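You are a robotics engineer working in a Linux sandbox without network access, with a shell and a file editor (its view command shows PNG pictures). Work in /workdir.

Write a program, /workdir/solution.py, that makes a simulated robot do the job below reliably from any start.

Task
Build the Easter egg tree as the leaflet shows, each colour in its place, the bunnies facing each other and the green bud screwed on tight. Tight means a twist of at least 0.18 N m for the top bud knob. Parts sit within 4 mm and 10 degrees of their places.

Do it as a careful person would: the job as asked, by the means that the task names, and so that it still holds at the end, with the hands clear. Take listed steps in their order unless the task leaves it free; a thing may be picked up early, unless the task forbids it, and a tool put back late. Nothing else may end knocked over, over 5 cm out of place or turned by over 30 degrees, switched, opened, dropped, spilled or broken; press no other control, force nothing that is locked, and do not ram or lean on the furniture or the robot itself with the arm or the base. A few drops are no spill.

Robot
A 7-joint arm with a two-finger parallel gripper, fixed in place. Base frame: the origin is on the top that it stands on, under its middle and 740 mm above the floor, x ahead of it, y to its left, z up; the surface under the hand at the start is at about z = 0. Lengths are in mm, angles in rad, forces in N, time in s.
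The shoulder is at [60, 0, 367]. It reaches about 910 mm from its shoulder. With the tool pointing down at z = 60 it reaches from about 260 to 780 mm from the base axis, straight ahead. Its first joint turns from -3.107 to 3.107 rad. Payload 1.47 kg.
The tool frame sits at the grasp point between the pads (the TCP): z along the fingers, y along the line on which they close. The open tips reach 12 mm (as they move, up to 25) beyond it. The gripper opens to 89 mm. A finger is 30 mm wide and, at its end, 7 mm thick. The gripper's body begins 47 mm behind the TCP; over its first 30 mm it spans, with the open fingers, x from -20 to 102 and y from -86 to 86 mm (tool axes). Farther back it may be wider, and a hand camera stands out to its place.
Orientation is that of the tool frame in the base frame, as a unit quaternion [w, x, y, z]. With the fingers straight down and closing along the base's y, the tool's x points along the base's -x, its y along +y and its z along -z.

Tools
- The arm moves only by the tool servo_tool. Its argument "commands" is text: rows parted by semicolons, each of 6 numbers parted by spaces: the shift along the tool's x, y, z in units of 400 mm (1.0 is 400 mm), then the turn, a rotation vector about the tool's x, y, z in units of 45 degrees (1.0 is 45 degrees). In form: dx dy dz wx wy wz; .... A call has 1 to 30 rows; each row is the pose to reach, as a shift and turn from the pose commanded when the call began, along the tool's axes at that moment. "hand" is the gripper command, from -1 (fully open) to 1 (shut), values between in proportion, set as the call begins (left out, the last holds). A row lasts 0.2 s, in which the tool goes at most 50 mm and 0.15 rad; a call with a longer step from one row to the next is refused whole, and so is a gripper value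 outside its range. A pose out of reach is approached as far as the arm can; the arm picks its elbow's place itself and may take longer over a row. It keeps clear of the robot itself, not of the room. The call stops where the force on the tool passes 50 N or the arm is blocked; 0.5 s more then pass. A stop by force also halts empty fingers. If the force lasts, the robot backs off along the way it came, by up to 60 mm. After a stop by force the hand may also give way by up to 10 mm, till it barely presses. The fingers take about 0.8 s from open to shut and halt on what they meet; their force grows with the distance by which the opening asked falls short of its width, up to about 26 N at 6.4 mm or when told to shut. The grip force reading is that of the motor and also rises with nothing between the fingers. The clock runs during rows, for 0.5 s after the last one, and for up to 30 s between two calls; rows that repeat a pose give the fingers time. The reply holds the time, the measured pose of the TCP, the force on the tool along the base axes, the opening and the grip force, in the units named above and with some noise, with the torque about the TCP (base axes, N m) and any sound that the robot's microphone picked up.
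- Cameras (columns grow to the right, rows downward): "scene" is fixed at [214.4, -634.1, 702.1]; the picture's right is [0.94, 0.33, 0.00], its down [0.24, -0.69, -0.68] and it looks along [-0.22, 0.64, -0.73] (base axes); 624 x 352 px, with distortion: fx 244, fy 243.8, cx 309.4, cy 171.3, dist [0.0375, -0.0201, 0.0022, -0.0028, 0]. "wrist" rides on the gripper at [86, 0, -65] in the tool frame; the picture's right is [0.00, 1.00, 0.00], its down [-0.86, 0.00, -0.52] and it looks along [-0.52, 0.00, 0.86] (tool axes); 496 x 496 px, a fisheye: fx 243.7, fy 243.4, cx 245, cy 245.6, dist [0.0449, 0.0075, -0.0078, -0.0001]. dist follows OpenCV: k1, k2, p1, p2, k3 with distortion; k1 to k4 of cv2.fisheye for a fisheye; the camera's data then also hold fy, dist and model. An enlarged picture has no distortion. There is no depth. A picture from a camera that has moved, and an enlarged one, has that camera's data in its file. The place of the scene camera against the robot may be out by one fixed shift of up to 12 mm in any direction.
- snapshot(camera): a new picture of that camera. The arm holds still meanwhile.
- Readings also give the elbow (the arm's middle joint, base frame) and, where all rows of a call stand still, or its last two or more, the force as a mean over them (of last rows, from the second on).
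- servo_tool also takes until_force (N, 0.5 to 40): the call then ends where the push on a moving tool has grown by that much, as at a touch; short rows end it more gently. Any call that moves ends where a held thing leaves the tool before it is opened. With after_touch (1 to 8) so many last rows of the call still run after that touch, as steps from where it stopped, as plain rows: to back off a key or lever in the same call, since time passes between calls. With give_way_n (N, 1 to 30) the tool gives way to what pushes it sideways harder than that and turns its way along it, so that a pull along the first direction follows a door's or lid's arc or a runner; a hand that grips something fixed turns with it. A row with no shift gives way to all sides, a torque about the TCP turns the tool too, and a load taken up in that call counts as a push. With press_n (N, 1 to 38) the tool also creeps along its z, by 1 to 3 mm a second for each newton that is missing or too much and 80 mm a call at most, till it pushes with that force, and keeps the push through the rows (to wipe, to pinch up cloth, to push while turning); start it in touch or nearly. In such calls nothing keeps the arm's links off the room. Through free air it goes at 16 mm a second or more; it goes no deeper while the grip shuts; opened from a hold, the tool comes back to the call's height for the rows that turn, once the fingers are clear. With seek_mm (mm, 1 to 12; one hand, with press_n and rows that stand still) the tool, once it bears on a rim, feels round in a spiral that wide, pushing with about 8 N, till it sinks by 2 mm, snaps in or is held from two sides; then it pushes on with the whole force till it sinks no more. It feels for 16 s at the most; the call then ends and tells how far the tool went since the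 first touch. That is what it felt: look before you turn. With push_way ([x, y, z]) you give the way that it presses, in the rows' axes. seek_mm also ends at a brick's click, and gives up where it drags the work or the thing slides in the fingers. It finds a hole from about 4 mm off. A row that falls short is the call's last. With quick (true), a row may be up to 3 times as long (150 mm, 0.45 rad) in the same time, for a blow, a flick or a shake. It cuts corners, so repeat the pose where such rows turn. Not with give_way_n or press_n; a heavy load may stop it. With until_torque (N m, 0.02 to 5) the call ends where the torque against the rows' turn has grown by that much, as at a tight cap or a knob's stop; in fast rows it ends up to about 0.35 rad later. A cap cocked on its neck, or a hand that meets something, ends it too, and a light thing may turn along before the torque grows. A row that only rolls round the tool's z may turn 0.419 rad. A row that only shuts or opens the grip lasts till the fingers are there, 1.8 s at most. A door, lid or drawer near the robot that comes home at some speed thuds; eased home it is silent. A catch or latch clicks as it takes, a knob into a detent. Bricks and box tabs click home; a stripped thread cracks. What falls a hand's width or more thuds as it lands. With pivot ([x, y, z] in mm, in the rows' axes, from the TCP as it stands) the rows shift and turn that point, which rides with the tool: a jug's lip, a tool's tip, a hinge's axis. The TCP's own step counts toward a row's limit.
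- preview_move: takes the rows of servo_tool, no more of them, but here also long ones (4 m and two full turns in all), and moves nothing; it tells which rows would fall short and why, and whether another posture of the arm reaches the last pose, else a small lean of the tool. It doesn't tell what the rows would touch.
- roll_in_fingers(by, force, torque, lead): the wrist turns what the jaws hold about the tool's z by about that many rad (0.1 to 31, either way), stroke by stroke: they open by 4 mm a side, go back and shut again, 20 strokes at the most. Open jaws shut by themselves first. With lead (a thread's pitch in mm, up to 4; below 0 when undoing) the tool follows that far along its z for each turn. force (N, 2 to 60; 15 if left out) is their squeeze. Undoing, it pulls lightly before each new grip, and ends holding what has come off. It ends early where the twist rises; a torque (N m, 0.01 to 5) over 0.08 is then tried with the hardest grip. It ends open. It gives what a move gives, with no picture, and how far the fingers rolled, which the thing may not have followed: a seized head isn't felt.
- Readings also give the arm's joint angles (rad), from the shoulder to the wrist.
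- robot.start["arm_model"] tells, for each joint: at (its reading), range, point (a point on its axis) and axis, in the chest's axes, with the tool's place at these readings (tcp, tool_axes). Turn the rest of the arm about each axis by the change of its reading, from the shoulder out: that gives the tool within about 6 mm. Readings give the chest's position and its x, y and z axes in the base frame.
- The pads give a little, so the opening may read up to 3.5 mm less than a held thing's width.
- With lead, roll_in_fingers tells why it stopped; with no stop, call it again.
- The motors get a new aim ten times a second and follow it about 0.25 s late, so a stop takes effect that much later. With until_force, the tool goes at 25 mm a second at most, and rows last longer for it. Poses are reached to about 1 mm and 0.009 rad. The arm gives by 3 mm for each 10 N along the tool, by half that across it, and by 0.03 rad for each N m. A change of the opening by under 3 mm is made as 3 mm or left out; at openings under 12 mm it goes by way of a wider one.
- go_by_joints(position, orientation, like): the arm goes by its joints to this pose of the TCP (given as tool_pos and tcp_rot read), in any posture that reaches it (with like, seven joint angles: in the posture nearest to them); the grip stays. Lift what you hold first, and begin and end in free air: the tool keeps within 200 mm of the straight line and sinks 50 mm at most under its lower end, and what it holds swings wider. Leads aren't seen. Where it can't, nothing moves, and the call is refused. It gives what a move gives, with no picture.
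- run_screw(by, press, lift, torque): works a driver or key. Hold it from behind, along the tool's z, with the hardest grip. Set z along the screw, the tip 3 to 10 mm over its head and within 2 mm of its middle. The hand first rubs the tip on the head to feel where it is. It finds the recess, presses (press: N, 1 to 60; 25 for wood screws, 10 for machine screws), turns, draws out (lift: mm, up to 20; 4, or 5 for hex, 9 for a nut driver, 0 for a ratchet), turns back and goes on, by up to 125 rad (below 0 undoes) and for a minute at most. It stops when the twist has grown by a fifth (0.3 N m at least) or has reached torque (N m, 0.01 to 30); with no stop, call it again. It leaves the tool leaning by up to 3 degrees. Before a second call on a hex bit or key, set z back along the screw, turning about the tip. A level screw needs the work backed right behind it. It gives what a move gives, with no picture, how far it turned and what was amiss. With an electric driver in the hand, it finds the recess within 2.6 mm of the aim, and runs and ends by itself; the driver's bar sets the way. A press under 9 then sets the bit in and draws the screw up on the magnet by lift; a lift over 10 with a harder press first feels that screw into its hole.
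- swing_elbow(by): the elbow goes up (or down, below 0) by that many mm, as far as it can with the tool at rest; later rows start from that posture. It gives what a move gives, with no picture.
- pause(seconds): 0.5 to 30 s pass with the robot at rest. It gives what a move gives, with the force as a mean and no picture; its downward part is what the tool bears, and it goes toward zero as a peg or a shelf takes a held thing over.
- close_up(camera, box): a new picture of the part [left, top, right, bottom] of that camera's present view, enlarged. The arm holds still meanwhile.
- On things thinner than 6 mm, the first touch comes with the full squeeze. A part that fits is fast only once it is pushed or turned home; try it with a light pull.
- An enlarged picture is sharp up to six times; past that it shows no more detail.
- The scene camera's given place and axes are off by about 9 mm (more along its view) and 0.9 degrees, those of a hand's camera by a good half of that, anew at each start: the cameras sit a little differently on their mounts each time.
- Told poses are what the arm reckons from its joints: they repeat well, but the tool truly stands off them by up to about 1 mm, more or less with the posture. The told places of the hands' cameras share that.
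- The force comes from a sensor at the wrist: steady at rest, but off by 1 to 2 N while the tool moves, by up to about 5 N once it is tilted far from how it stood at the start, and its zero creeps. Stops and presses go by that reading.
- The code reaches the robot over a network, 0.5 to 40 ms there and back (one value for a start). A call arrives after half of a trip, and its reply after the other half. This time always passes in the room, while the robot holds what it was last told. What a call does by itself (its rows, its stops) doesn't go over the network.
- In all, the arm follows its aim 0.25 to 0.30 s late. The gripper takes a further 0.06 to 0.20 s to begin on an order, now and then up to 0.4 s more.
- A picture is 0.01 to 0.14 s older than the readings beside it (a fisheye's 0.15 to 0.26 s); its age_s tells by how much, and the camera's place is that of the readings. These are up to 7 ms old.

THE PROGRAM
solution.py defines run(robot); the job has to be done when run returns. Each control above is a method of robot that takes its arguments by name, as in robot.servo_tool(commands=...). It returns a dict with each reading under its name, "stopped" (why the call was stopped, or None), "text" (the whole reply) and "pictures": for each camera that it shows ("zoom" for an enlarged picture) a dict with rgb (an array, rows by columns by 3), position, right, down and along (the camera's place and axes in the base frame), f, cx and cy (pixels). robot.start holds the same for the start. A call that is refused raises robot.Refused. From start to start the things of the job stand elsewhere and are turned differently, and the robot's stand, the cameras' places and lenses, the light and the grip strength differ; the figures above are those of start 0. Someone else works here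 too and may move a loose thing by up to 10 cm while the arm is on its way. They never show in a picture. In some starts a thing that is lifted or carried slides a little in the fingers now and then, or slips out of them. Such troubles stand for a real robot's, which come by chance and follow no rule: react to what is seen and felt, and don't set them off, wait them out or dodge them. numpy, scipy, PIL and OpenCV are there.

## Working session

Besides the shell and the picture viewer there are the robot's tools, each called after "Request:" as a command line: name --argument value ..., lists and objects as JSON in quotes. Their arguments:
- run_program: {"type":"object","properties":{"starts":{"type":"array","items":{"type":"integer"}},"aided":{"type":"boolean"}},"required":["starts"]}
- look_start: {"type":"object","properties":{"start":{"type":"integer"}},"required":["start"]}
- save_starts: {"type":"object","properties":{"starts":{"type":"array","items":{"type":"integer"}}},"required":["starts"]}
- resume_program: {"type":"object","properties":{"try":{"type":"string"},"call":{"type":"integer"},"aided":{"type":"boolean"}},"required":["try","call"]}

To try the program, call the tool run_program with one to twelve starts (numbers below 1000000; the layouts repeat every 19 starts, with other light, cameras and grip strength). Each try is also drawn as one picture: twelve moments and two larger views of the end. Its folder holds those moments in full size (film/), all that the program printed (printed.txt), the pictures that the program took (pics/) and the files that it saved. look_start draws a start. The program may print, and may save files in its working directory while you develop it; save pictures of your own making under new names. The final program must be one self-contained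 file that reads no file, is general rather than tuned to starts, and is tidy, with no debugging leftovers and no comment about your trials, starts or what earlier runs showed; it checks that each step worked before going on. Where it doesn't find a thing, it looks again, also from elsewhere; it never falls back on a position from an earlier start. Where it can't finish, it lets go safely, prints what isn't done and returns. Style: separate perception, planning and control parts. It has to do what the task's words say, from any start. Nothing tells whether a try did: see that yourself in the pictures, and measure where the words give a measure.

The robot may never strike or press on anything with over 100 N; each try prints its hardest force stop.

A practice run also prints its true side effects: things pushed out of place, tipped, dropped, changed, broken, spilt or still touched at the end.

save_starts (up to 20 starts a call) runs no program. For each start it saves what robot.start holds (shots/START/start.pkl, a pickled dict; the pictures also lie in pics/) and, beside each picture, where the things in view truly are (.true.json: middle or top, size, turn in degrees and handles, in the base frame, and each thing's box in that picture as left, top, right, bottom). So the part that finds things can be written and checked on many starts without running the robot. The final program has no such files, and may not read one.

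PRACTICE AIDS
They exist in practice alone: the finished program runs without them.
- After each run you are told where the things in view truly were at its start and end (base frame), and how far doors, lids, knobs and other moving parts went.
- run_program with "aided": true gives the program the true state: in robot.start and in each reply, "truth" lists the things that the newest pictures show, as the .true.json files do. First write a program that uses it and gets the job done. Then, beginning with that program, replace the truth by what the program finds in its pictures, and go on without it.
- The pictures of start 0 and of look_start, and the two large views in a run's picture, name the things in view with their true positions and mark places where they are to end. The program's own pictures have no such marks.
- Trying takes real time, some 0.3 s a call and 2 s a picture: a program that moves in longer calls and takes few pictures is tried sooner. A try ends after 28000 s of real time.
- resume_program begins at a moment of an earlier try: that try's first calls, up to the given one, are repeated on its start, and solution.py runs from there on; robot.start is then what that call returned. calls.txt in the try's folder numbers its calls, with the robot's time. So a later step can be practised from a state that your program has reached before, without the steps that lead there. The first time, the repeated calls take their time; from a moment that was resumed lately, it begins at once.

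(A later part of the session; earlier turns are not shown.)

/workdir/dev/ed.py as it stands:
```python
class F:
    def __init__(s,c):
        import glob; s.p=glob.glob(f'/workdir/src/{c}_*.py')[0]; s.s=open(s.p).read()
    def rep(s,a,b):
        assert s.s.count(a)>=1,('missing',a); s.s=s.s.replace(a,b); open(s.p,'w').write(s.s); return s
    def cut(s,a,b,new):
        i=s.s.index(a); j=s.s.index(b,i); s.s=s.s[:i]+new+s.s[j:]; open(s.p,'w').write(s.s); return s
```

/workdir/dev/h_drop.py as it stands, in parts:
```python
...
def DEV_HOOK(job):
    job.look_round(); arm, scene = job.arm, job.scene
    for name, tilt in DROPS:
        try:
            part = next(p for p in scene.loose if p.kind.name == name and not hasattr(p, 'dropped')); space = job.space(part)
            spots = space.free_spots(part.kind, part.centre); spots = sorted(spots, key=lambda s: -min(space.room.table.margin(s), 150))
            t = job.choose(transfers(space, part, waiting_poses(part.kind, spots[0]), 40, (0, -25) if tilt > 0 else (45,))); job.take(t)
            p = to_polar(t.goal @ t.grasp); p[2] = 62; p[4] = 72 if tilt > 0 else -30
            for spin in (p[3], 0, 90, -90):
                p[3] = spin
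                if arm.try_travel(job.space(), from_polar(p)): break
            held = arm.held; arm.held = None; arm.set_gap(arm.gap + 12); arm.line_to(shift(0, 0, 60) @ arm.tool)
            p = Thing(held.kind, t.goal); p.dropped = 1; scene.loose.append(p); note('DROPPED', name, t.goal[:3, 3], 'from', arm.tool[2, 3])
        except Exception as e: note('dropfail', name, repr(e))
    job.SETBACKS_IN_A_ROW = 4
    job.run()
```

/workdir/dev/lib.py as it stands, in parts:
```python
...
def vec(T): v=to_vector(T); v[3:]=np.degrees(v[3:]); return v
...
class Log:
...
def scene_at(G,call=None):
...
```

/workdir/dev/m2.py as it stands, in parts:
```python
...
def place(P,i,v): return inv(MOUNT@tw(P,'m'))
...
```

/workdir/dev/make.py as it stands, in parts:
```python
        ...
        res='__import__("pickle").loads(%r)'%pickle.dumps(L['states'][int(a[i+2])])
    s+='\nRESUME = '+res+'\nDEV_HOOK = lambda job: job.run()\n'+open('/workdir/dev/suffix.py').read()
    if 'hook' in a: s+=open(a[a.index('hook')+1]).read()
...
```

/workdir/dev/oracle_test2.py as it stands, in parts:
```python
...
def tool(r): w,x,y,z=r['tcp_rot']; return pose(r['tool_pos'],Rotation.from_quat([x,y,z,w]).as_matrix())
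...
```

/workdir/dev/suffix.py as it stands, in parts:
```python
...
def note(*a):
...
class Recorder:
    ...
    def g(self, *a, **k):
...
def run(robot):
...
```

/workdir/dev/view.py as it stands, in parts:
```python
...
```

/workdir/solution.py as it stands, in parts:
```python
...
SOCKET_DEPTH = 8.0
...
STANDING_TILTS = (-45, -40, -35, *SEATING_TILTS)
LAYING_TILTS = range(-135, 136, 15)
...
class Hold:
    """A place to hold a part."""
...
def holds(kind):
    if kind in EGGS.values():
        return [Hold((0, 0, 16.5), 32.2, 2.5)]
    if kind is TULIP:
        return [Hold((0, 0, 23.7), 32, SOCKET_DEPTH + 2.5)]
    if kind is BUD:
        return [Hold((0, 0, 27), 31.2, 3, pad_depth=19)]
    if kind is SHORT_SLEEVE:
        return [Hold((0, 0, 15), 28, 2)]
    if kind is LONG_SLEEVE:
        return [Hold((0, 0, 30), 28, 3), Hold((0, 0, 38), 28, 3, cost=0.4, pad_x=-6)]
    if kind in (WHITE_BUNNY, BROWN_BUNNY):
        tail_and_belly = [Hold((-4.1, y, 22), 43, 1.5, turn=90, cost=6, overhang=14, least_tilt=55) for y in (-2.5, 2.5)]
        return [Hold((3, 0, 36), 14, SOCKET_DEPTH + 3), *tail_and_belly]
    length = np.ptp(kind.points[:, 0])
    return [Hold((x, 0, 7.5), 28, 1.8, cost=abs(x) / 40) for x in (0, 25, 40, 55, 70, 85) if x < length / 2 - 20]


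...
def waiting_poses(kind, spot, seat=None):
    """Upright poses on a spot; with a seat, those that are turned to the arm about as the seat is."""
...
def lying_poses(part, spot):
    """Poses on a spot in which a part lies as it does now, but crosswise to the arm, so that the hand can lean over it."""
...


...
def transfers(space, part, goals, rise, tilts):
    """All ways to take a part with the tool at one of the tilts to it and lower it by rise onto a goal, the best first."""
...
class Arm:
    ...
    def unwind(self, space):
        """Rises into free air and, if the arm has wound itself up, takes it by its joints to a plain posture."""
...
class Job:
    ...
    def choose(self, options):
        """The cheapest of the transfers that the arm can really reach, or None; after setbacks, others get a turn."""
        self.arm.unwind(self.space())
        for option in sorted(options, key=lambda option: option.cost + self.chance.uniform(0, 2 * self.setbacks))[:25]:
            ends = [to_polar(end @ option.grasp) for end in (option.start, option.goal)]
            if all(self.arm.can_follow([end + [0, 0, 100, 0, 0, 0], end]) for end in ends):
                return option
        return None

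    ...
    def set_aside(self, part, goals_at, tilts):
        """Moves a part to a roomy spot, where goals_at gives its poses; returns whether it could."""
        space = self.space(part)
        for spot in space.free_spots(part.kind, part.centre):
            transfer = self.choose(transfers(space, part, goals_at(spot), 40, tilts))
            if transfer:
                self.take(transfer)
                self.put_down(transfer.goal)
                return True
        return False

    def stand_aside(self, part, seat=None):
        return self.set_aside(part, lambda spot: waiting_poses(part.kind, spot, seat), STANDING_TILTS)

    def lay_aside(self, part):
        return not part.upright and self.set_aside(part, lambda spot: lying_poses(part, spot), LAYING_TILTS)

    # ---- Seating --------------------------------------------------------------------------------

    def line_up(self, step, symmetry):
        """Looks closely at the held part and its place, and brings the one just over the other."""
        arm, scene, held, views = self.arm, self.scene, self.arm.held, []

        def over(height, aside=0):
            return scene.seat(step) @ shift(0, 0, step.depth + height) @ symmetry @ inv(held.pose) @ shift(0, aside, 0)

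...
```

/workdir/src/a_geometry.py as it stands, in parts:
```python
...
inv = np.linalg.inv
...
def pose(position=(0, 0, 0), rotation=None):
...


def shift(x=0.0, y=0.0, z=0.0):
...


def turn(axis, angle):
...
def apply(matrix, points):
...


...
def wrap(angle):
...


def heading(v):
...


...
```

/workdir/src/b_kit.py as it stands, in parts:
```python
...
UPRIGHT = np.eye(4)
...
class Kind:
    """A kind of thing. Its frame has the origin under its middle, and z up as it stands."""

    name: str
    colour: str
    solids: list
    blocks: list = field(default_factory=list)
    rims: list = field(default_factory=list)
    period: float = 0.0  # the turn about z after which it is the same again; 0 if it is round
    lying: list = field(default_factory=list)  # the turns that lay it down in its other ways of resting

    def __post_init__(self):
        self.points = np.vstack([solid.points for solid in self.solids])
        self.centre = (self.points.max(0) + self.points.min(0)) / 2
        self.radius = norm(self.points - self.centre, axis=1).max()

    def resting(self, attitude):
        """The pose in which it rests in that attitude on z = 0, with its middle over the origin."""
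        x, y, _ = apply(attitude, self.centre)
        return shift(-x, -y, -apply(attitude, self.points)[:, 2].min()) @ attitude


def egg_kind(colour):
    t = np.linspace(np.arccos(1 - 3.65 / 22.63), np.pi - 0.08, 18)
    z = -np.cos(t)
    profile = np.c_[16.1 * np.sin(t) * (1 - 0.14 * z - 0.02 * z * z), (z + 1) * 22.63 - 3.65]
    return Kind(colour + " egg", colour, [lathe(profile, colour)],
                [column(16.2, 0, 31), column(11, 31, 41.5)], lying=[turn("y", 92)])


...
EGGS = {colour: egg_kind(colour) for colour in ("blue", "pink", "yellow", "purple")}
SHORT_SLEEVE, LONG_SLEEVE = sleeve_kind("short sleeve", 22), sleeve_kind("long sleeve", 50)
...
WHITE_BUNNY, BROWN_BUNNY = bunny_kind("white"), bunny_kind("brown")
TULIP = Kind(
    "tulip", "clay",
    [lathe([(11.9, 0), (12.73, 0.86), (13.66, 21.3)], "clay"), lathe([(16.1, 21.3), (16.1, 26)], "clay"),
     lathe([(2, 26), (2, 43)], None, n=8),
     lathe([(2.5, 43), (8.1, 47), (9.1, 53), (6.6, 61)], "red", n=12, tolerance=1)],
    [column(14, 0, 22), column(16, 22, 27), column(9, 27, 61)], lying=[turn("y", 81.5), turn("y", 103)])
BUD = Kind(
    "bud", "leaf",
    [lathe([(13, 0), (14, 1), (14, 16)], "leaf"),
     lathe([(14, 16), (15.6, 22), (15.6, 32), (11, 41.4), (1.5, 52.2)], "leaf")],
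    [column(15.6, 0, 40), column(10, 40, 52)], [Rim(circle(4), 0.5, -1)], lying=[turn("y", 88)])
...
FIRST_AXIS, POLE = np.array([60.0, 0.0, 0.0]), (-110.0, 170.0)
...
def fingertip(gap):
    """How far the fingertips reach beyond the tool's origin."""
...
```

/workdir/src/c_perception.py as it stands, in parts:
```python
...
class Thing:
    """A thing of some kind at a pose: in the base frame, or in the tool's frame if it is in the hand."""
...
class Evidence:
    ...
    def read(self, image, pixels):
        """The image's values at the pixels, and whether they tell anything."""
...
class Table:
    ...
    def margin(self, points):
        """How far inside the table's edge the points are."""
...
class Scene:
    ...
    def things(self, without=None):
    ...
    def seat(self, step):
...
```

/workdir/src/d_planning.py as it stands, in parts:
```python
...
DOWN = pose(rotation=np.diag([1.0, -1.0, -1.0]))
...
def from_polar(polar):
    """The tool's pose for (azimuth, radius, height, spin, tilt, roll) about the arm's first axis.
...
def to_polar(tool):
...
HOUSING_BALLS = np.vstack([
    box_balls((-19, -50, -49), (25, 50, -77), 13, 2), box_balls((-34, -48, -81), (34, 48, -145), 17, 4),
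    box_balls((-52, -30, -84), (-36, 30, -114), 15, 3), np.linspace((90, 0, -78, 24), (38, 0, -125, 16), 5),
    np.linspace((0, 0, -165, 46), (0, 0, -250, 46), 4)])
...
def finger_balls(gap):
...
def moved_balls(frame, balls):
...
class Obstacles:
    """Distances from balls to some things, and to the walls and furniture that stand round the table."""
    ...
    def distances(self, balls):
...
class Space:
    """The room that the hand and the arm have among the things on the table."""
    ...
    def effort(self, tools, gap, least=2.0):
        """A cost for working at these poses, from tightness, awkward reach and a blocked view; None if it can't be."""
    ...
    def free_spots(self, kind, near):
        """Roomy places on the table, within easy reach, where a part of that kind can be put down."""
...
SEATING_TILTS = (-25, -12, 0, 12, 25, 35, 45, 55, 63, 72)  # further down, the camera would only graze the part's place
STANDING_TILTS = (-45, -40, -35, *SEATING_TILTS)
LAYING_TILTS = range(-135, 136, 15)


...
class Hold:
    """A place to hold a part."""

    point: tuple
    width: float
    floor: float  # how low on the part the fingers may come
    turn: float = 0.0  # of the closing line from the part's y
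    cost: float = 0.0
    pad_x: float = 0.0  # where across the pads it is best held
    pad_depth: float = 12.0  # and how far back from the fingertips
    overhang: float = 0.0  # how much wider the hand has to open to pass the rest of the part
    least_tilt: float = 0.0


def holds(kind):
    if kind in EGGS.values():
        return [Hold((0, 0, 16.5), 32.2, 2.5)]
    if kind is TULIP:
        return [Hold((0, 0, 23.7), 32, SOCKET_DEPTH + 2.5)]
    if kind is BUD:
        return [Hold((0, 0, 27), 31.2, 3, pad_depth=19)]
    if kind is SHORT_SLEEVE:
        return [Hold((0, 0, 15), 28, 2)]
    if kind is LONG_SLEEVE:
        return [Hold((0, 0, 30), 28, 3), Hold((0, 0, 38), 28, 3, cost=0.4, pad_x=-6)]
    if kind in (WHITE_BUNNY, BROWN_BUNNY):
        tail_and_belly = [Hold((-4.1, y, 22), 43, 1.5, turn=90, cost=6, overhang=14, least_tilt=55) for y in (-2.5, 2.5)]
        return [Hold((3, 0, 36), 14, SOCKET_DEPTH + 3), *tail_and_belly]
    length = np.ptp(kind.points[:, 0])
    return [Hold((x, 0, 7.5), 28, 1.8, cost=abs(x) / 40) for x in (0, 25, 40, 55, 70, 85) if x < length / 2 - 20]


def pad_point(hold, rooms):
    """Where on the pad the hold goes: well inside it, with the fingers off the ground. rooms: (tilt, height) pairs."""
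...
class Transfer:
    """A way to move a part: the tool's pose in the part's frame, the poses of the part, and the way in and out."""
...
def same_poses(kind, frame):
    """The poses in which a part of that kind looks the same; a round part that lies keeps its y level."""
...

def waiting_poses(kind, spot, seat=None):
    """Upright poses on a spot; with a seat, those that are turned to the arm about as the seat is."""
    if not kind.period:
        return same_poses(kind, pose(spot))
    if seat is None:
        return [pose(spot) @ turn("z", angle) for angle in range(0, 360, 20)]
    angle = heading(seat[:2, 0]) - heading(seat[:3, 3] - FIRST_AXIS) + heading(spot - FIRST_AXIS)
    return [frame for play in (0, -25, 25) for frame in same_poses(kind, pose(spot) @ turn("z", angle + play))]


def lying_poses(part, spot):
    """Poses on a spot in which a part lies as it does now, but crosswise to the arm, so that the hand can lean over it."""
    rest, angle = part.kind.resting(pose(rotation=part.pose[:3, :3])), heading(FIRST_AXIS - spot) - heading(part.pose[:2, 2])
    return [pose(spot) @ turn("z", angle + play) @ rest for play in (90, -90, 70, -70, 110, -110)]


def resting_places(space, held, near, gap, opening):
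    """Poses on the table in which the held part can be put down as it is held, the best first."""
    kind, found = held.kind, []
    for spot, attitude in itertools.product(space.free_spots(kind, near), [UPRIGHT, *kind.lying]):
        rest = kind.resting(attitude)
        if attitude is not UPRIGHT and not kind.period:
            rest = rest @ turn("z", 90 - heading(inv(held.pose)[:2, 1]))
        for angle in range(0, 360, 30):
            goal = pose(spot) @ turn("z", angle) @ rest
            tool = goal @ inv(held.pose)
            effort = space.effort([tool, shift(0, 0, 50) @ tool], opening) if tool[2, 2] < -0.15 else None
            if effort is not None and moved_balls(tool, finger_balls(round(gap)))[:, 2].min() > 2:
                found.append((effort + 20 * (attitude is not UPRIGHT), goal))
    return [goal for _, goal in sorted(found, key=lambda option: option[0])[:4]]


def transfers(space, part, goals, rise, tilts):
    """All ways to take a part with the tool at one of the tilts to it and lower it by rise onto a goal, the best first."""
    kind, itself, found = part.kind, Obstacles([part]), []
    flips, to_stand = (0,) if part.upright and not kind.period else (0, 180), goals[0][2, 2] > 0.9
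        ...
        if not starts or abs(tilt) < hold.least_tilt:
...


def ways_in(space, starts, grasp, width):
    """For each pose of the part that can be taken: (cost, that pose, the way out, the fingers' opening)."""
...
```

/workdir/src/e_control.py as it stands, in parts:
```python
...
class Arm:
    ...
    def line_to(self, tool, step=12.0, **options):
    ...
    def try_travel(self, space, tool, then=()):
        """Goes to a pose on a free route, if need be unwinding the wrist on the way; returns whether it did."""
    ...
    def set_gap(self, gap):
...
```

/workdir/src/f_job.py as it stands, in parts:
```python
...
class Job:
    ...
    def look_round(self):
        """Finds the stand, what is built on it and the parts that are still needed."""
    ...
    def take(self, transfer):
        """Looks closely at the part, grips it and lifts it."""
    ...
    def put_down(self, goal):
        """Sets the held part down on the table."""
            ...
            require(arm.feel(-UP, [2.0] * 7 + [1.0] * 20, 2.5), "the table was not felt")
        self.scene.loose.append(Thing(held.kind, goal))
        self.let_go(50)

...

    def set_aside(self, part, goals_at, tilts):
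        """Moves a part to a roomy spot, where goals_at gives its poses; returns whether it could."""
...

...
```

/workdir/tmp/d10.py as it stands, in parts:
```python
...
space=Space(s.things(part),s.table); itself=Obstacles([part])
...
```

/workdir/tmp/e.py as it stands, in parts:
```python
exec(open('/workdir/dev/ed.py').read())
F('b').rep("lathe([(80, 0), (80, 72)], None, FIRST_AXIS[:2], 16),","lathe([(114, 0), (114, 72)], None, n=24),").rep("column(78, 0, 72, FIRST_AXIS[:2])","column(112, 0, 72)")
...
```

```bash
cd /workdir && grep "plan none" runs/043_start8/notes.txt | sed -n 1,14p | tr '\n' ' '; cat > tmp/d13.py <<'E'
exec(open('/workdir/dev/lib.py').read())
sp=Space([Thing(TULIP,shift(2000,0,0))],None)
for tilt,z in ((72,40),(63,42),(-43,30),(-28,30),(70,24),(55,26),(-45,46)):
    print(tilt,z)
    for r in (280,340,400,460,520,580):
        print('  ',r,' '.join('%4s'%('-' if e is None else '%.0f'%e) for e in (sp.effort([shift(0,0,h)@from_polar((0,r,z,s,tilt,0)) for h in (0,40)],22) for s in range(0,170,15))))
E
python3 tmp/d13.py
```

```text
[468] plan none of 0 [470] plan none of 0 [472] plan none of 0 [474] plan none of 0 [476] plan none of 0 [505] plan none of 0 [507] plan none of 0 [509] plan none of 0 [511] plan none of 0 [513] plan none of 0 [541] plan none of 0 [543] plan none of 0 [545] plan none of 0 [547] plan none of 0 72 40
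   280    -    -    -   10    3    2    1    1    2    2    3    4
   340    -    -    -    -    3    2    1    1    2    2    3    4
   400    6    -    -    -    -    2    1    1    2    2    3    4
   460    -    -    -    -    -    2    1    1    2    3    -    -
   520    -    -    -    -    4    2    1    1    -    -    -    -
   580    -    -    -    -    6    2    2    -    -    -    -    -
63 42
   280    -    -    -    6    4    2    1    1    2    2    3    4
   340    5    4    5    6    4    2    1    1    2    2    3    4
   400    5    4    4    5    7    2    1    1    2    2    3    4
   460    4    4    4    5    7    2    1    1    2    2    4    -
   520    4    4    4    5    7    2    1    1    2    -    -    -
   580    4    4    4    5    3    2    1    2    -    -    -    -
-43 30
   280    -    -    -    -    -    -    -    -    -    -    -    -
   340    -    -    -    -    -    -    -    -    -    -    -    -
   400    -    -    -    -    -    -    -    -    -    -    -    -
   460    -    -    -    -    -    -    -    -    -    -    -    -
   520    -    -    -    -    -    -    -    -    -    -    -    -
   580    -    -    -    -    -    -    -    -    -    -    -    -
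-28 30
   280    0    0    0    0    1    1    3    6    7    7    7    8
   340    0    0    0    0    0    1    2    5    7    7    7    8
   400    0    0    0    0    0    1    1    3    7    8    7    8
   460    0    0    0    0    0    1    1    2    5    8    7    8
   520    0    0    0    0    0    1    1    2    3    7    8    8
   580    0    0    0    0    0    0    1    1    2    5    7    8
70 24
   280    -    -    -    -    -    -    -    -    -    -    -    -
   340    -    -    -    -    -    -    -    -    -    -    -    -
   400    -    -    -    -    -    -    -    -    -    -    -    -
   460    -    -    -    -    -    -    -    -    -    -    -    -
   520    -    -    -    -    -    -    -    -    -    -    -    -
   580    -    -    -    -    -    -    -    -    -    -    -    -
55 26
   280    -    -    5    6    5    2    1    1    2    2    3    4
   340    5    4    4    5    5    2    1    1    2    2    3    4
   400    4    4    4    5    7    2    1    1    2    2    3    4
   460    4    4    4    5    7    2    1    1    2    2    3    4
   520    4    4    4    5    4    2    1    1    2    3    -    -
   580    4    4    5    6    4    2    1    1    -    -    -    -
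-45 46
   280    0    0    0    0    0    1    2    3    7    7    7    8
   340    0    0    0    0    0    1    1    3    7    7    7    8
   400    0    0    0    0    0    1    1    2    7    7    7    8
   460    0    0    0    0    0    1    1    2    6    8    7    8
   520    2    1    0    0    0    1    1    2    5    8    7    8
   580    -    -    -    -    0    1    1    2    3    9    8    8
```

```bash
cd /workdir && python3 - <<'E'
exec(open('/workdir/dev/ed.py').read())
F('d').rep('''        return [Hold((3, 0, 36), 14, SOCKET_DEPTH + 3), *tail_and_belly]''','''        return [Hold((3, 0, 36), 14, SOCKET_DEPTH + 3), Hold((15, 0, 42.5), 14, SOCKET_DEPTH + 3, cost=4), *tail_and_belly]''')
F('f').cut('''    def lay_aside(''','''    # ---- Seating''','''    def lay_aside(self, part):
        """Moves a lying part to where it can be stood up."""
        def goals_at(spot):
            upright = waiting_poses(part.kind, spot)
            return [goal for goal in lying_poses(part, spot)
                    if transfers(self.space(part), Thing(part.kind, goal), upright, 40, STANDING_TILTS)]

        return not part.upright and self.set_aside(part, goals_at, LAYING_TILTS)

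''').rep('''            transfer = self.choose(transfers(space, part, goals_at(spot), 40, tilts))
''','''            goals = goals_at(spot)
            transfer = goals and self.choose(transfers(space, part, goals, 40, tilts))
''').rep('''        self.arm.unwind(self.space())
        for option in sorted''','''        if options:
            self.arm.unwind(self.space())
        for option in sorted''')
E
python3 tmp/d10.py | tail -9;  python3 dev/make.py resume 043 466; sed -i 's/^DEV_HOOK = lambda job: job.run()/DEV_HOOK = lambda job: (setattr(job, "SETBACKS_IN_A_ROW", 3), job.run())/' solution.py
```

```text
    36.0 1 [np.float64(10.012943647872781)] [ 26. 516.  30. 109. -43.  -0.]
0 -45 70 28.0 (0, np.float64(13.263624334645183))
    37.0 6 [] [ 27. 512.  32. -72.  70.   0.]
0 -40 75 28.0 (0, np.float64(13.263624334645183))
    35.0 7 [] [ 27. 512.  31. -72.  75.   0.]
0 -35 80 28.0 (0, np.float64(13.263624334645183))
    33.0 8 [] [ 27. 512.  30. -72.  80.   0.]
180 72 -43 28.0 (0, np.float64(13.263624334645183))
    47.0 1 [np.float64(2.71171808572731)] [ 27. 513.  37. 108. -43.  -0.]
[97, 356, 393, 430, 466, 503, 539, 575, 611, 647, 736, 772, 807, 841, 877, 913, 1038, 1074, 1112, 1149, 1186, 1223, 1347, 1383, 1420, 1458, 1494, 1531, 1533]
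```

Request:
resume_program --try "043_start8" --call 466

```text
start 8: the program ran to its end; ended at 1635 s after 718 calls; force stops 0; side effects: et egg7 on the floor; picture: runs/044_start8/film.png
truly, at the start (base frame, mm): tree stand middle [257.0, 323.0, 97.0], turned -90.0 degrees; short trunk sleeve middle [131.0, 621.0, 11.0], turned 82.0 degrees; long branch middle [247.0, 549.0, 12.0], turned -2.0 degrees; painted egg middle [338.0, -39.0, 21.0], turned -2.0 degrees; painted egg middle [349.0, -181.0, 21.0], turned 81.0 degrees; painted egg middle [283.0, -31.0, 21.0], turned 151.0 degrees; painted egg middle [299.0, 48.0, 21.0], turned 27.0 degrees; long trunk sleeve middle [352.0, 628.0, 25.0], turned -77.0 degrees; medium branch middle [142.0, 767.0, 12.0], turned -89.0 degrees; painted egg middle [191.0, 126.0, 21.0], turned -137.0 degrees; painted egg middle [399.0, 256.0, 21.0], turned -59.0 degrees; long trunk sleeve middle [448.0, 584.0, 25.0], turned -17.0 degrees; short branch middle [380.0, 377.0, 12.0], turned -90.0 degrees; painted egg middle [457.0, 44.0, 21.0], turned -152.0 degrees; painted egg middle [222.0, -70.0, 21.0], turned 38.0 degrees; wooden bunny middle [405.0, 82.0, 38.0], turned -86.0 degrees
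truly, at the end (base frame, mm): tree stand middle [257.0, 323.0, 97.0], turned -90.0 degrees; short trunk sleeve middle [277.0, 323.0, 34.0], turned -71.0 degrees; long branch middle [277.0, 324.0, 57.0], turned 90.0 degrees; painted egg middle [277.0, 265.0, 81.0], turned -61.0 degrees; painted egg middle [277.0, 384.0, 75.0], turned -166.0 degrees; painted egg middle [464.0, -145.0, 16.0], turned 103.0 degrees; painted egg middle [277.0, 432.0, 72.0], turned 116.0 degrees; long trunk sleeve middle [160.0, 340.0, 13.0], turned 10.0 degrees; medium branch middle [142.0, 767.0, 12.0], turned -89.0 degrees; painted egg middle [191.0, 126.0, 21.0], turned -137.0 degrees; painted egg middle [399.0, 256.0, 21.0], turned -59.0 degrees; long trunk sleeve middle [448.0, 584.0, 25.0], turned -17.0 degrees; short branch middle [380.0, 377.0, 12.0], turned -90.0 degrees; painted egg middle [457.0, 44.0, 21.0], turned -152.0 degrees; wooden bunny middle [223.0, 414.0, 53.0], turned -90.0 degrees; potted wooden tulip middle [223.0, 280.0, 46.0], turned -117.0 degrees
Setback: there is no way to bring the brown bunny to its place.
Setback: no blue egg can be taken.
Setback: no blue egg can be taken.
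Setback: no blue egg can be taken.
Not done: blue egg, long sleeve, medium branch, yellow egg, yellow egg, long sleeve, short branch, bud, purple egg, purple egg, tightening the bud
718 calls 198 pics 450s (robot 296s)
```

```bash
cd /workdir && grep "plan .* c\|LOOKED\|PUT\|BUILT\|TROUBLE\|SLID" runs/044_start8/notes.txt | cut -c1-170 | head -48; cat > tmp/d10.py <<'E'
import sys; A=sys.argv[1:]; del sys.argv[1:]
exec(open('/workdir/dev/lib.py').read())
G=Log(A[0]); s=scene_at(G,int(A[1]) or None); part=[p for p in s.loose if p.kind.name==A[2] and not p.upright][0]; print(part.pose[:3].round(2).tolist()); kind=part.kind
space=Space(s.things(part),s.table); itself=Obstacles([part])
spot=space.free_spots(kind,part.centre)[0]; goals=waiting_poses(kind,spot); print(spot)
for hold,flip,tilt in itertools.product(holds(kind),(0,180),STANDING_TILTS):
    aim = shift(*hold.point) @ turn("z", hold.turn + flip) @ DOWN @ turn("y", tilt)
    first=part.pose@aim
    if abs(first[2,1])>.2: continue
    ft=np.degrees(np.arctan2(first[2, 0], -first[2, 2])); ground = apply(part.pose, kind.points)[:, 2].min()
    if not -50<ft<80: continue
    pad = pad_point(hold, [(tilt, hold.point[2] - hold.floor), (ft, first[2, 3] - ground - 1.8)])
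    print(flip,tilt,round(ft),(first[2,3]-ground).round(),np.round(pad) if pad else None,end='')
    if pad:
        grasp = aim @ shift(-pad[0], 0, -pad[1]); print('   ',itself.distances(moved_balls(part.pose @ grasp, HOUSING_BALLS)).min().round(),sum(space.effort([g@grasp],hold.width+8) is not None for g in goals),list(round(x[0]) for x in ways_in(space,[part.pose],grasp,hold.width)), to_polar(part.pose@grasp).round(),end='')
    print()
E
python3 tmp/d10.py 044 0 "blue egg"
```

```text
[5] plan brown bunny LYING c1.7 hold (3, 0, 36) [ 19 340  32  80 -21] [ 24 522  33 -70 -21] 
[23] SLID brown bunny 1.2 mm 3.9 deg s0.80
[28] PUT DOWN brown bunny
[32] plan brown bunny LYING c0.4 hold (3, 0, 36) [ 25 521  33 -70  -6] [ 25 521  33 -70  -6] 
[52] PUT DOWN brown bunny
[56] plan brown bunny LYING c0.4 hold (3, 0, 36) [ 25 521  33 -70  -6] [ 25 521  33 -70  -6] 
[78] PUT DOWN brown bunny
[82] plan brown bunny LYING c0.4 hold (3, 0, 36) [ 25 521  33 -70  -6] [ 25 521  33 -70  -6] 
[104] PUT DOWN brown bunny
[108] plan brown bunny LYING c0.4 hold (3, 0, 36) [ 25 521  33 -70  -6] [ 25 521  33 -70  -6] 
[130] PUT DOWN brown bunny
[130] TROUBLE in build there is no way to bring the brown bunny to its place
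[217] LOOKED mount [ 0.7 -2.6  3.  -0.2 -0.   0.5] found 15 of 16 ['long sleeve', 'brown bunny', 'short sleeve', 'bud', 'blue egg']
[221] plan brown bunny LYING c0.6 hold (3, 0, 36) [ 25 519  32 -70  10] [ 25 519  33 -70  10] 
[243] PUT DOWN brown bunny
[247] plan brown bunny LYING c0.3 hold (3, 0, 36) [ 25 520  33 -70  -5] [ 25 520  33  70  -5] 
[270] PUT DOWN brown bunny
[274] plan brown bunny LYING c17.0 hold (15, 0, 42.5) [ 23 512  32  72  70] [ 23 473  52  57 -45] !
[296] PUT DOWN brown bunny
[300] plan brown bunny  c4.1 hold (3, 0, 36) [  21  463   49 -121   12] [  56  288   62 -146   12] 
[333] BUILT brown bunny 
[337] plan short sleeve LYING c0.2 hold (0, 0, 15) [  5 491  25 -56   0] [ 15 491  27  70   0] 
[360] PUT DOWN short sleeve
[364] plan short sleeve LYING c12.7 hold (0, 0, 15) [ 17 496  31  68 -27] [ 54 394  48 111  63] !
[377] SLID short sleeve 0.4 mm 0.6 deg s0.65
[399] BUILT short sleeve 
[403] plan long branch  c3.5 hold (40, 0, 7.5) [ 68 592  29 -70 -25] [ 59 421  74  31 -25] 
[438] BUILT long branch 
[447] plan pink egg  c1.7 hold (0, 0, 16.5) [-32 342  31  17 -12] [ 61 441  86  29 -12] 
[481] BUILT pink egg 
[485] plan pink egg  c5.7 hold (0, 0, 16.5) [ -8 283  30 -22 -12] [  50  339   90 -140   -9] 
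[517] BUILT pink egg 
[521] plan blue egg  c1.0 hold (0, 0, 16.5) [ 11 246  30 -11 -12] [ 64 485  87  26 -12] 
[554] BUILT blue egg 
[554] TROUBLE in build no blue egg can be taken
[619] LOOKED mount [ 0.7 -2.6  3.  -0.2 -0.   0.5] found 9 of 10 ['bud', 'long sleeve', 'blue egg']
[619] TROUBLE in build no blue egg can be taken
[716] LOOKED mount [ 0.7 -2.6  3.  -0.2 -0.   0.5] found 9 of 10 ['bud', 'long sleeve', 'blue egg']
[716] TROUBLE in build no blue egg can be taken
[[0.29, -0.45, -0.84, 481.41], [-0.15, -0.89, 0.43, -153.11], [-0.95, 0.0, -0.32, 22.43]]
[ 435.88 -136.81    0.  ]
0 63 -46 17.0 None
0 72 -37 17.0 [-3. 20.]    47.0 0 [] [-19. 419.  31. 172. -37.  -0.]
180 -45 64 17.0 [ 0. 21.]    42.0 0 [4] [-19. 414.  26.  -8.  64.  -0.]
180 -40 69 17.0 None
180 -35 74 17.0 [-3. 20.]    40.0 15 [] [-19. 415.  26.  -8.  74.  -0.]
```

```bash
cd /workdir && python3 - <<'E'
exec(open('/workdir/dev/ed.py').read())
d=F('d')
d.cut('''def transfers(''','''def ways_in(''','''def tilt_of(tool):
    return np.degrees(np.arctan2(tool[2, 0], -tool[2, 2]))


def transfers(space, part, goals, rise, tilts):
    """All ways to take a part and lower it by rise onto one of the goals with the tool at one of the tilts, the best first."""
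    kind, itself, found = part.kind, Obstacles([part]), []
    attitude = UPRIGHT if goals[0][2, 2] > 0.995 else kind.resting(pose(rotation=goals[0][:3, :3]))
    on_table = apply(goals[0], kind.points)[:, 2].min() < 5
    for hold, flip, tilt in itertools.product(holds(kind), (0,) if part.upright and not kind.period else (0, 180), tilts):
        head_on = shift(*hold.point) @ turn("z", hold.turn + flip) @ DOWN
        slant = wrap(tilt - tilt_of(attitude @ head_on))
        aim = head_on @ turn("y", slant)
        starts = [start for start in same_poses(kind, part.pose) if abs((start @ aim)[2, 1]) < 0.2]
        if not starts or abs((attitude @ aim)[2, 1]) > 0.2 or abs(slant) < hold.least_slant:
            continue
        first = starts[0] @ aim
        pad = pad_point(hold, [(tilt_of(first), first[2, 3] - apply(part.pose, kind.points)[:, 2].min() - TABLE_GAP),
                               (tilt, (attitude @ aim)[2, 3] - (TABLE_GAP if on_table else hold.floor))])
        if pad is None or not -50 < tilt_of(first) < 80:
            continue
        grasp = aim @ shift(-pad[0], 0, -pad[1])
        if itself.distances(moved_balls(starts[0] @ grasp, HOUSING_BALLS)).min() < 3:
            continue
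        heights, width = np.linspace(0, rise, int(rise / 20) + 2), hold.width + hold.overhang
        places = [(space.effort([shift(0, 0, h) @ goal @ grasp for h in heights], width + 8), goal) for goal in goals]
        places = sorted((place for place in places if place[0] is not None), key=lambda place: place[0])
        picks = sorted(ways_in(space, starts, grasp, width), key=lambda pick: pick[0]) if places else []
        own = hold.cost + (tilt / 35) ** 2 + (fingertip(hold.width) - pad[1] < 6) * 0.5
        found += [Transfer(own + pick[0] + place[0], part, hold, grasp, pick[1], place[1], *pick[2:])
                  for pick in picks[:3] for place in places[:3]]
    return sorted(found, key=lambda transfer: transfer.cost)


''')
d.rep('''STANDING_TILTS = (-45, -40, -35, *SEATING_TILTS)
LAYING_TILTS = range(-135, 136, 15)
''','''TABLE_TILTS = (-45, -40, -35, *SEATING_TILTS)
TABLE_GAP = 1.8  # how near the fingers may come to the table
LEANS = (0, 15, -15)  # a part that is set down leaning by so much rocks upright by itself
''').rep('''    least_tilt: float = 0.0
''','''    least_slant: float = 0.0  # of the tool to the part's axis
''').rep("least_tilt=55","least_slant=55").rep("floor: float  # how low on the part the fingers may come","floor: float  # how low on the part the fingers may come as it is seated")
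d.cut('''def waiting_poses(''','''def lying_poses(''','''def waiting_poses(kind, spot, lean, seat=None):
    """Standing poses on a spot; with a seat, those that are turned to the arm about as the seat is."""
    angles = np.arange(0, 360, 15)
    if kind.period and seat is not None:
        angle = heading(seat[:2, 0]) - heading(seat[:3, 3] - FIRST_AXIS) + heading(spot - FIRST_AXIS)
        angles = [angle + play + half_turn for play in (0, -25, 25) for half_turn in range(0, 360, kind.period)]
    return [pose(spot) @ turn("z", angle) @ kind.resting(turn("y", lean)) for angle in angles]


''')
f=F('f')
f.cut('''    def set_aside(''','''    # ---- Seating''','''    def set_aside(self, part, goals_at):
        """Moves a part to a roomy spot, where goals_at gives its poses; returns whether it could."""
        space = self.space(part)
        for spot in space.free_spots(part.kind, part.centre):
            goals = goals_at(spot)
            transfer = goals and self.choose(transfers(space, part, goals, 40, TABLE_TILTS))
            if transfer:
                self.take(transfer)
                self.put_down(transfer.goal)
                return True
        return False

    def stand_aside(self, part, seat=None):
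        """Stands a part on a roomy spot; one that stands already is turned to the arm as it is to be at seat."""
        if part.upright:
            return self.set_aside(part, lambda spot: waiting_poses(part.kind, spot, 0, seat))
        return any(self.set_aside(part, functools.partial(waiting_poses, part.kind, lean=lean)) for lean in LEANS)

    def lay_aside(self, part):
        """Moves a lying part to where it is easy to stand up."""
        return not part.upright and self.set_aside(part, functools.partial(lying_poses, self.space(part), part))

''')
d.cut('''def lying_poses(''','''def resting_places(''','''def lying_poses(space, part, spot):
    """The poses on a spot in which a part lies as it does now and from which it is easiest to stand up."""
    kind, found = part.kind, []
    for angle in range(0, 360, 45):
        goal = pose(spot) @ turn("z", angle) @ kind.resting(pose(rotation=part.pose[:3, :3]))
        costs = [transfer.cost for lean in LEANS
                 for transfer in transfers(space, Thing(kind, goal), waiting_poses(kind, spot, lean)[::2], 40, TABLE_TILTS)]
        found += [(min(costs), goal)] if costs else []
    return [goal for _, goal in sorted(found, key=lambda option: option[0])[:3]]


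''')
f.rep('''        self.scene.loose.append(Thing(held.kind, goal))
''','''        if goal[2, 2] > 0.9:
            goal = shift(*goal[:2, 3]) @ turn("z", heading(goal[:2, 0]))
        self.scene.loose.append(Thing(held.kind, goal))
''')
F('b').rep("period: float = 0.0  # the turn","period: int = 0  # the turn").rep('lying=[turn("y", 92)])','lying=[turn("y", 98)])')
E
sed -i 's/waiting_poses(part.kind, spots\[0\])/waiting_poses(part.kind, spots[0], 0)/' dev/h_drop.py
cat > tmp/d14.py <<'E'
exec(open('/workdir/dev/lib.py').read())
G=Log('044'); s=scene_at(G,716); s.loose=[]; space=Space(s.things(),s.table); spot=np.array([440.,-130,0])
for kind in (EGGS['blue'],SHORT_SLEEVE,LONG_SLEEVE,TULIP,BUD,BROWN_BUNNY):
  for att in kind.lying+([turn('y',110)] if kind.colour=='blue' else []):
    row=[]; t0=time.time()
    for a in range(0,360,45):
        p=Thing(kind,pose(spot)@turn('z',a)@kind.resting(att))
        row.append('/'.join('%2s'%('%.0f'%T[0].cost if T else '-') for T in (transfers(space,p,waiting_poses(kind,spot,l),40,TABLE_TILTS) for l in LEANS)))
    print('%-12s'%kind.name[:12],vec(att)[3:5].round(),'  '.join(row),'%.0fs'%(time.time()-t0))
E
python3 tmp/d14.py
```

```text
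blue egg     [ 0. 98.]  5/ 3/ -   4/ 2/ -   4/ 3/ -   6/ 5/ -   6/ 5/ -  16/11/ -   -/ -/ -   -/ 5/ - 8s
blue egg     [  0. 110.]  -/ 5/ -   -/ 2/ -  10/ 3/ -   -/ 5/ -   -/ 5/ -   -/ -/ -   -/ -/ -   -/ -/ - 4s
short sleeve [ 0. 90.]  5/ 3/ -   3/ 2/ -   3/ 2/ 9   6/ 5/ -   6/ 4/ -   -/10/ -   -/ -/ -   -/ 4/ - 8s
long sleeve  [ 0. 90.]  4/ 3/ 7   3/ 2/ 7   2/ 2/ 3   5/ 5/ 7   5/ 4/ 6  13/10/15   -/11/ -   6/ 4/ - 25s
tulip        [ 0. 82.]  3/ 2/ 5   2/ 2/ 2   3/ 2/ 3   5/ 4/ 5   5/ 4/ 5  11/12/15   -/13/ -   5/ 3/ - 14s
tulip        [  0. 103.]  5/ 4/ -   4/ 2/ -   3/ 3/ -   6/ 5/ -   5/ 5/ -   -/12/ -   -/14/ -   -/ 6/ - 7s
bud          [ 0. 88.]  4/ 2/ 5   2/ 2/ 4   3/ 2/ 4   5/ 5/ 6   5/ 4/ 6  12/11/ -   -/12/ -  12/ 4/ - 11s
brown bunny  [90.  0.]  -/ -/ -   -/ -/ -   -/ -/ -   -/ -/ -   -/ -/ -   -/ -/ -   -/ -/ -   -/ -/ - 0s
brown bunny  [-90.  -0.]  -/ -/ -   -/ -/ -   -/ -/ -   -/ -/ -   -/ -/ -   -/ -/ -   -/ -/ -   -/ -/ - 0s
brown bunny  [ 0. 77.]  3/ 2/ 4   2/ 2/ 2   2/ 2/ 3   5/ 4/ 5   4/ 4/ 5  10/ 6/13  11/ 6/ -   4/ 3/ 6 33s
brown bunny  [  0. -60.]  4/ 4/ 3   6/11/ 2   3/ 6/ 2   3/ 4/ 2   2/ 3/ 1   2/ 2/ 1   2/ 2/ 2   4/ 5/ 3 40s
brown bunny  [  -0. -115.] 17/ -/ 5  17/ -/15   -/ -/ -   -/ -/ -   -/ -/ 5  10/ -/ 3   8/ -/ 3  17/ -/ 6 9s
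```

```bash
cd /workdir && python3 - <<'E'
exec(open('/workdir/dev/ed.py').read())
F('d').rep("Hold((-4.1, y, 22), 43, 1.5, turn=90, cost=6, overhang=14, least_slant=55) for y in (-2.5, 2.5)]","Hold((-4.1, y, 22.5), 43, SOCKET_DEPTH + 2, turn=90, cost=6, overhang=14, least_slant=50)\n                          for y in (-2.5, 2.5)]")
E
sed -i 's/for kind in (EGGS.*/for kind in (BROWN_BUNNY,):/; s/for att in kind.lying+/for att in kind.lying[:2]+/' tmp/d14.py; python3 tmp/d14.py;  python3 dev/make.py resume 044 554 | tail -1; sed -i 's/^DEV_HOOK = lambda job: job.run()/DEV_HOOK = lambda job: (setattr(job, "SETBACKS_IN_A_ROW", 2), job.run())/' solution.py; sed -n 1,3p runs/044_start8/calls.txt; tail -2 runs/044_start8/calls.txt | cut -c1-100
```

```text
brown bunny  [90.  0.]  -/ -/ -  15/ -/ -  11/ -/ -  12/ -/ -  15/ -/ -  19/ -/ -  19/ -/ -   -/ -/ - 1s
brown bunny  [-90.  -0.] 15/ -/ -  19/ -/ -  19/ -/ -   -/ -/ -   -/ -/ -  11/ -/ -  11/ -/ -  12/ -/ - 1s
[1, 28, 52, 78, 104, 130, 217, 243, 270, 296, 333, 360, 399, 438, 481, 517, 554, 619, 716, 718]
1 0.0 s snapshot
2 0.1 s preview_move
3 2.0 s servo_tool
1183 1633.9 s preview_move
1184 1635.3 s servo_tool
```

Request:
resume_program --try "044_start8" --call 1020

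```text
start 8: the program ran to its end; ended at 1582 s after 143 calls; force stops 0; side effects: et egg7 on the floor; et egg2 is still touched; picture: runs/045_start8/film.png
truly, at the start (base frame, mm): tree stand middle [257.0, 323.0, 97.0], turned -90.0 degrees; short trunk sleeve middle [131.0, 621.0, 11.0], turned 82.0 degrees; long branch middle [247.0, 549.0, 12.0], turned -2.0 degrees; painted egg middle [338.0, -39.0, 21.0], turned -2.0 degrees; painted egg middle [349.0, -181.0, 21.0], turned 81.0 degrees; painted egg middle [283.0, -31.0, 21.0], turned 151.0 degrees; painted egg middle [299.0, 48.0, 21.0], turned 27.0 degrees; long trunk sleeve middle [352.0, 628.0, 25.0], turned -77.0 degrees; medium branch middle [142.0, 767.0, 12.0], turned -89.0 degrees; painted egg middle [191.0, 126.0, 21.0], turned -137.0 degrees; painted egg middle [399.0, 256.0, 21.0], turned -59.0 degrees; long trunk sleeve middle [448.0, 584.0, 25.0], turned -17.0 degrees; short branch middle [380.0, 377.0, 12.0], turned -90.0 degrees; painted egg middle [457.0, 44.0, 21.0], turned -152.0 degrees; painted egg middle [222.0, -70.0, 21.0], turned 38.0 degrees; wooden bunny middle [405.0, 82.0, 38.0], turned -86.0 degrees
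truly, at the end (base frame, mm): tree stand middle [257.0, 323.0, 97.0], turned -90.0 degrees; short trunk sleeve middle [163.0, 296.0, 13.0], turned -50.0 degrees; long branch middle [247.0, 549.0, 12.0], turned -2.0 degrees; painted egg middle [277.0, 263.0, 44.0], turned -82.0 degrees; painted egg middle [277.0, 384.0, 44.0], turned -169.0 degrees; painted egg middle [209.0, 313.0, 376.0], turned 16.0 degrees; painted egg middle [278.0, 430.0, 44.0], turned 114.0 degrees; long trunk sleeve middle [155.0, 340.0, 13.0], turned 0.0 degrees; medium branch middle [142.0, 767.0, 12.0], turned -89.0 degrees; painted egg middle [191.0, 126.0, 21.0], turned -137.0 degrees; painted egg middle [399.0, 256.0, 21.0], turned -59.0 degrees; long trunk sleeve middle [448.0, 584.0, 25.0], turned -17.0 degrees; short branch middle [380.0, 377.0, 12.0], turned -90.0 degrees; painted egg middle [457.0, 44.0, 21.0], turned -152.0 degrees; wooden bunny middle [223.0, 414.0, 53.0], turned -90.0 degrees; potted wooden tulip middle [223.0, 280.0, 46.0], turned -117.0 degrees
Setback: the branch is not where it was.
Setback: there is no room for the blue egg.
Not done: brown bunny, long branch, pink egg, blue egg, blue egg, long sleeve, medium branch, yellow egg, yellow egg, long sleeve, short branch, bud, purple egg, purple egg, tightening the bud
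143 calls 34 pics 101s (robot 60s)
```

```bash
cd /workdir && python3 - <<'E'
exec(open('/workdir/dev/ed.py').read())
F('d').cut('''def resting_places(''','''def tilt_of(''','''def resting_places(space, held, near, gap, opening):
    """Poses on the table in which the held part can be put down, the best first: standing, or else as it hangs."""
    found = []
    for spot, standing, angle in itertools.product(space.free_spots(held.kind, near), (True, False), range(0, 360, 30)):
        tool = pose(spot) @ turn("z", angle) @ (inv(held.pose) if standing else DOWN)
        fingers = moved_balls(tool, finger_balls(round(gap)))[:, 2].min() - 2
        tool = shift(0, 0, -min(fingers, apply(tool @ held.pose, held.kind.points)[:, 2].min())) @ tool
        effort = space.effort([tool, shift(0, 0, 50) @ tool], opening) if tool[2, 2] < -0.15 else None
        if effort is not None:
            found.append((effort + 20 * (not standing), tool @ held.pose))
    return [goal for _, goal in sorted(found, key=lambda option: option[0])[:4]]


''')
E
cat > dev/h_drop.py <<'E'

DROPS = [('blue egg', 65), ('long sleeve', 65), ('white bunny', 65), ('short sleeve', 70), ('brown bunny', -45), ('purple egg', 60), ('tulip', 70)]
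def DEV_HOOK(job):
    job.look_round(); arm, scene = job.arm, job.scene; job.setbacks = 1
    for name, tilt in DROPS:
        try:
            part = next(p for p in scene.loose if p.kind.name == name and not hasattr(p, 'dropped')); space = job.space(part)
            spots = space.free_spots(part.kind, part.centre); spots = sorted(spots, key=lambda s: -min(space.room.table.margin(s), 200))
            t = job.choose(transfers(space, part, waiting_poses(part.kind, spots[0], 0), 40, (0, -25) if tilt > 0 else (45,))); job.take(t)
            p = to_polar(t.goal @ t.grasp); p[2] = 46; p[4] = 65 if tilt > 0 else -30
            for spin in (p[3], 0, 90, -90):
                p[3] = spin
                if arm.try_travel(job.space(), from_polar(p)): break
            held = arm.held; arm.held = None; arm.set_gap(arm.gap + 12); arm.line_to(shift(0, 0, 60) @ arm.tool)
            p = Thing(held.kind, t.goal); p.dropped = 1; scene.loose.append(p); note('DROPPED', name, t.goal[:3, 3], 'from', arm.tool[2, 3])
        except Exception as e: note('dropfail', name, repr(e))
    job.SETBACKS_IN_A_ROW = 4; job.setbacks = 0
    job.run()
E
python3 dev/make.py hook dev/h_drop.py
```

```text
(no output)
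```

Request:
run_program --starts '[9]'

```text
start 9: the program ran to its end; ended at 448 s after 355 calls; force stops 0; side effects: none; picture: runs/046_start9/film.png
truly, at the start (base frame, mm): tree stand middle [278.0, 195.0, 97.0], turned -123.0 degrees; short trunk sleeve middle [41.0, 406.0, 11.0], turned -108.0 degrees; long branch middle [408.0, 503.0, 12.0], turned 91.0 degrees; painted egg middle [361.0, -100.0, 21.0], turned 77.0 degrees; painted egg middle [140.0, -261.0, 21.0], turned 96.0 degrees; painted egg middle [424.0, -118.0, 21.0], turned 109.0 degrees; painted egg middle [176.0, -170.0, 21.0], turned 64.0 degrees; long trunk sleeve middle [81.0, 499.0, 25.0], turned 128.0 degrees; medium branch middle [265.0, 525.0, 12.0], turned 6.0 degrees; painted egg middle [201.0, -17.0, 21.0], turned -26.0 degrees; painted egg middle [419.0, -220.0, 21.0], turned -99.0 degrees; long trunk sleeve middle [160.0, 391.0, 25.0], turned -84.0 degrees; short branch middle [221.0, 653.0, 12.0], turned 112.0 degrees; painted egg middle [252.0, -143.0, 21.0], turned 66.0 degrees; painted egg middle [416.0, -24.0, 21.0], turned -94.0 degrees; wooden bunny middle [294.0, -45.0, 38.0], turned -108.0 degrees
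truly, at the end (base frame, mm): tree stand middle [278.0, 195.0, 97.0], turned -123.0 degrees; short trunk sleeve middle [74.0, 466.0, 11.0], turned 101.0 degrees; long branch middle [408.0, 503.0, 12.0], turned 91.0 degrees; painted egg middle [361.0, -100.0, 21.0], turned 77.0 degrees; painted egg middle [140.0, -261.0, 21.0], turned 96.0 degrees; painted egg middle [424.0, -118.0, 21.0], turned 109.0 degrees; painted egg middle [151.0, 158.0, 16.0], turned -73.0 degrees; long trunk sleeve middle [237.0, 298.0, 25.0], turned 131.0 degrees; medium branch middle [265.0, 525.0, 12.0], turned 6.0 degrees; painted egg middle [201.0, -17.0, 21.0], turned -26.0 degrees; painted egg middle [419.0, -220.0, 21.0], turned -99.0 degrees; long trunk sleeve middle [160.0, 391.0, 25.0], turned -84.0 degrees; short branch middle [221.0, 653.0, 12.0], turned 112.0 degrees; painted egg middle [386.0, -287.0, 16.0], turned -73.0 degrees; painted egg middle [416.0, -24.0, 21.0], turned -94.0 degrees; wooden bunny middle [294.0, -45.0, 38.0], turned -108.0 degrees
Setback: there is no way up.
Setback: there is no way up.
Setback: there is no way up.
Setback: there is no way up.
Not done: tulip, tulip, white bunny, brown bunny, short sleeve, long branch, pink egg, pink egg, blue egg, blue egg, long sleeve, medium branch, yellow egg, yellow egg, long sleeve, short branch, bud, purple egg, purple egg, tightening the bud
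355 calls 97 pics 228s (robot 152s)
```

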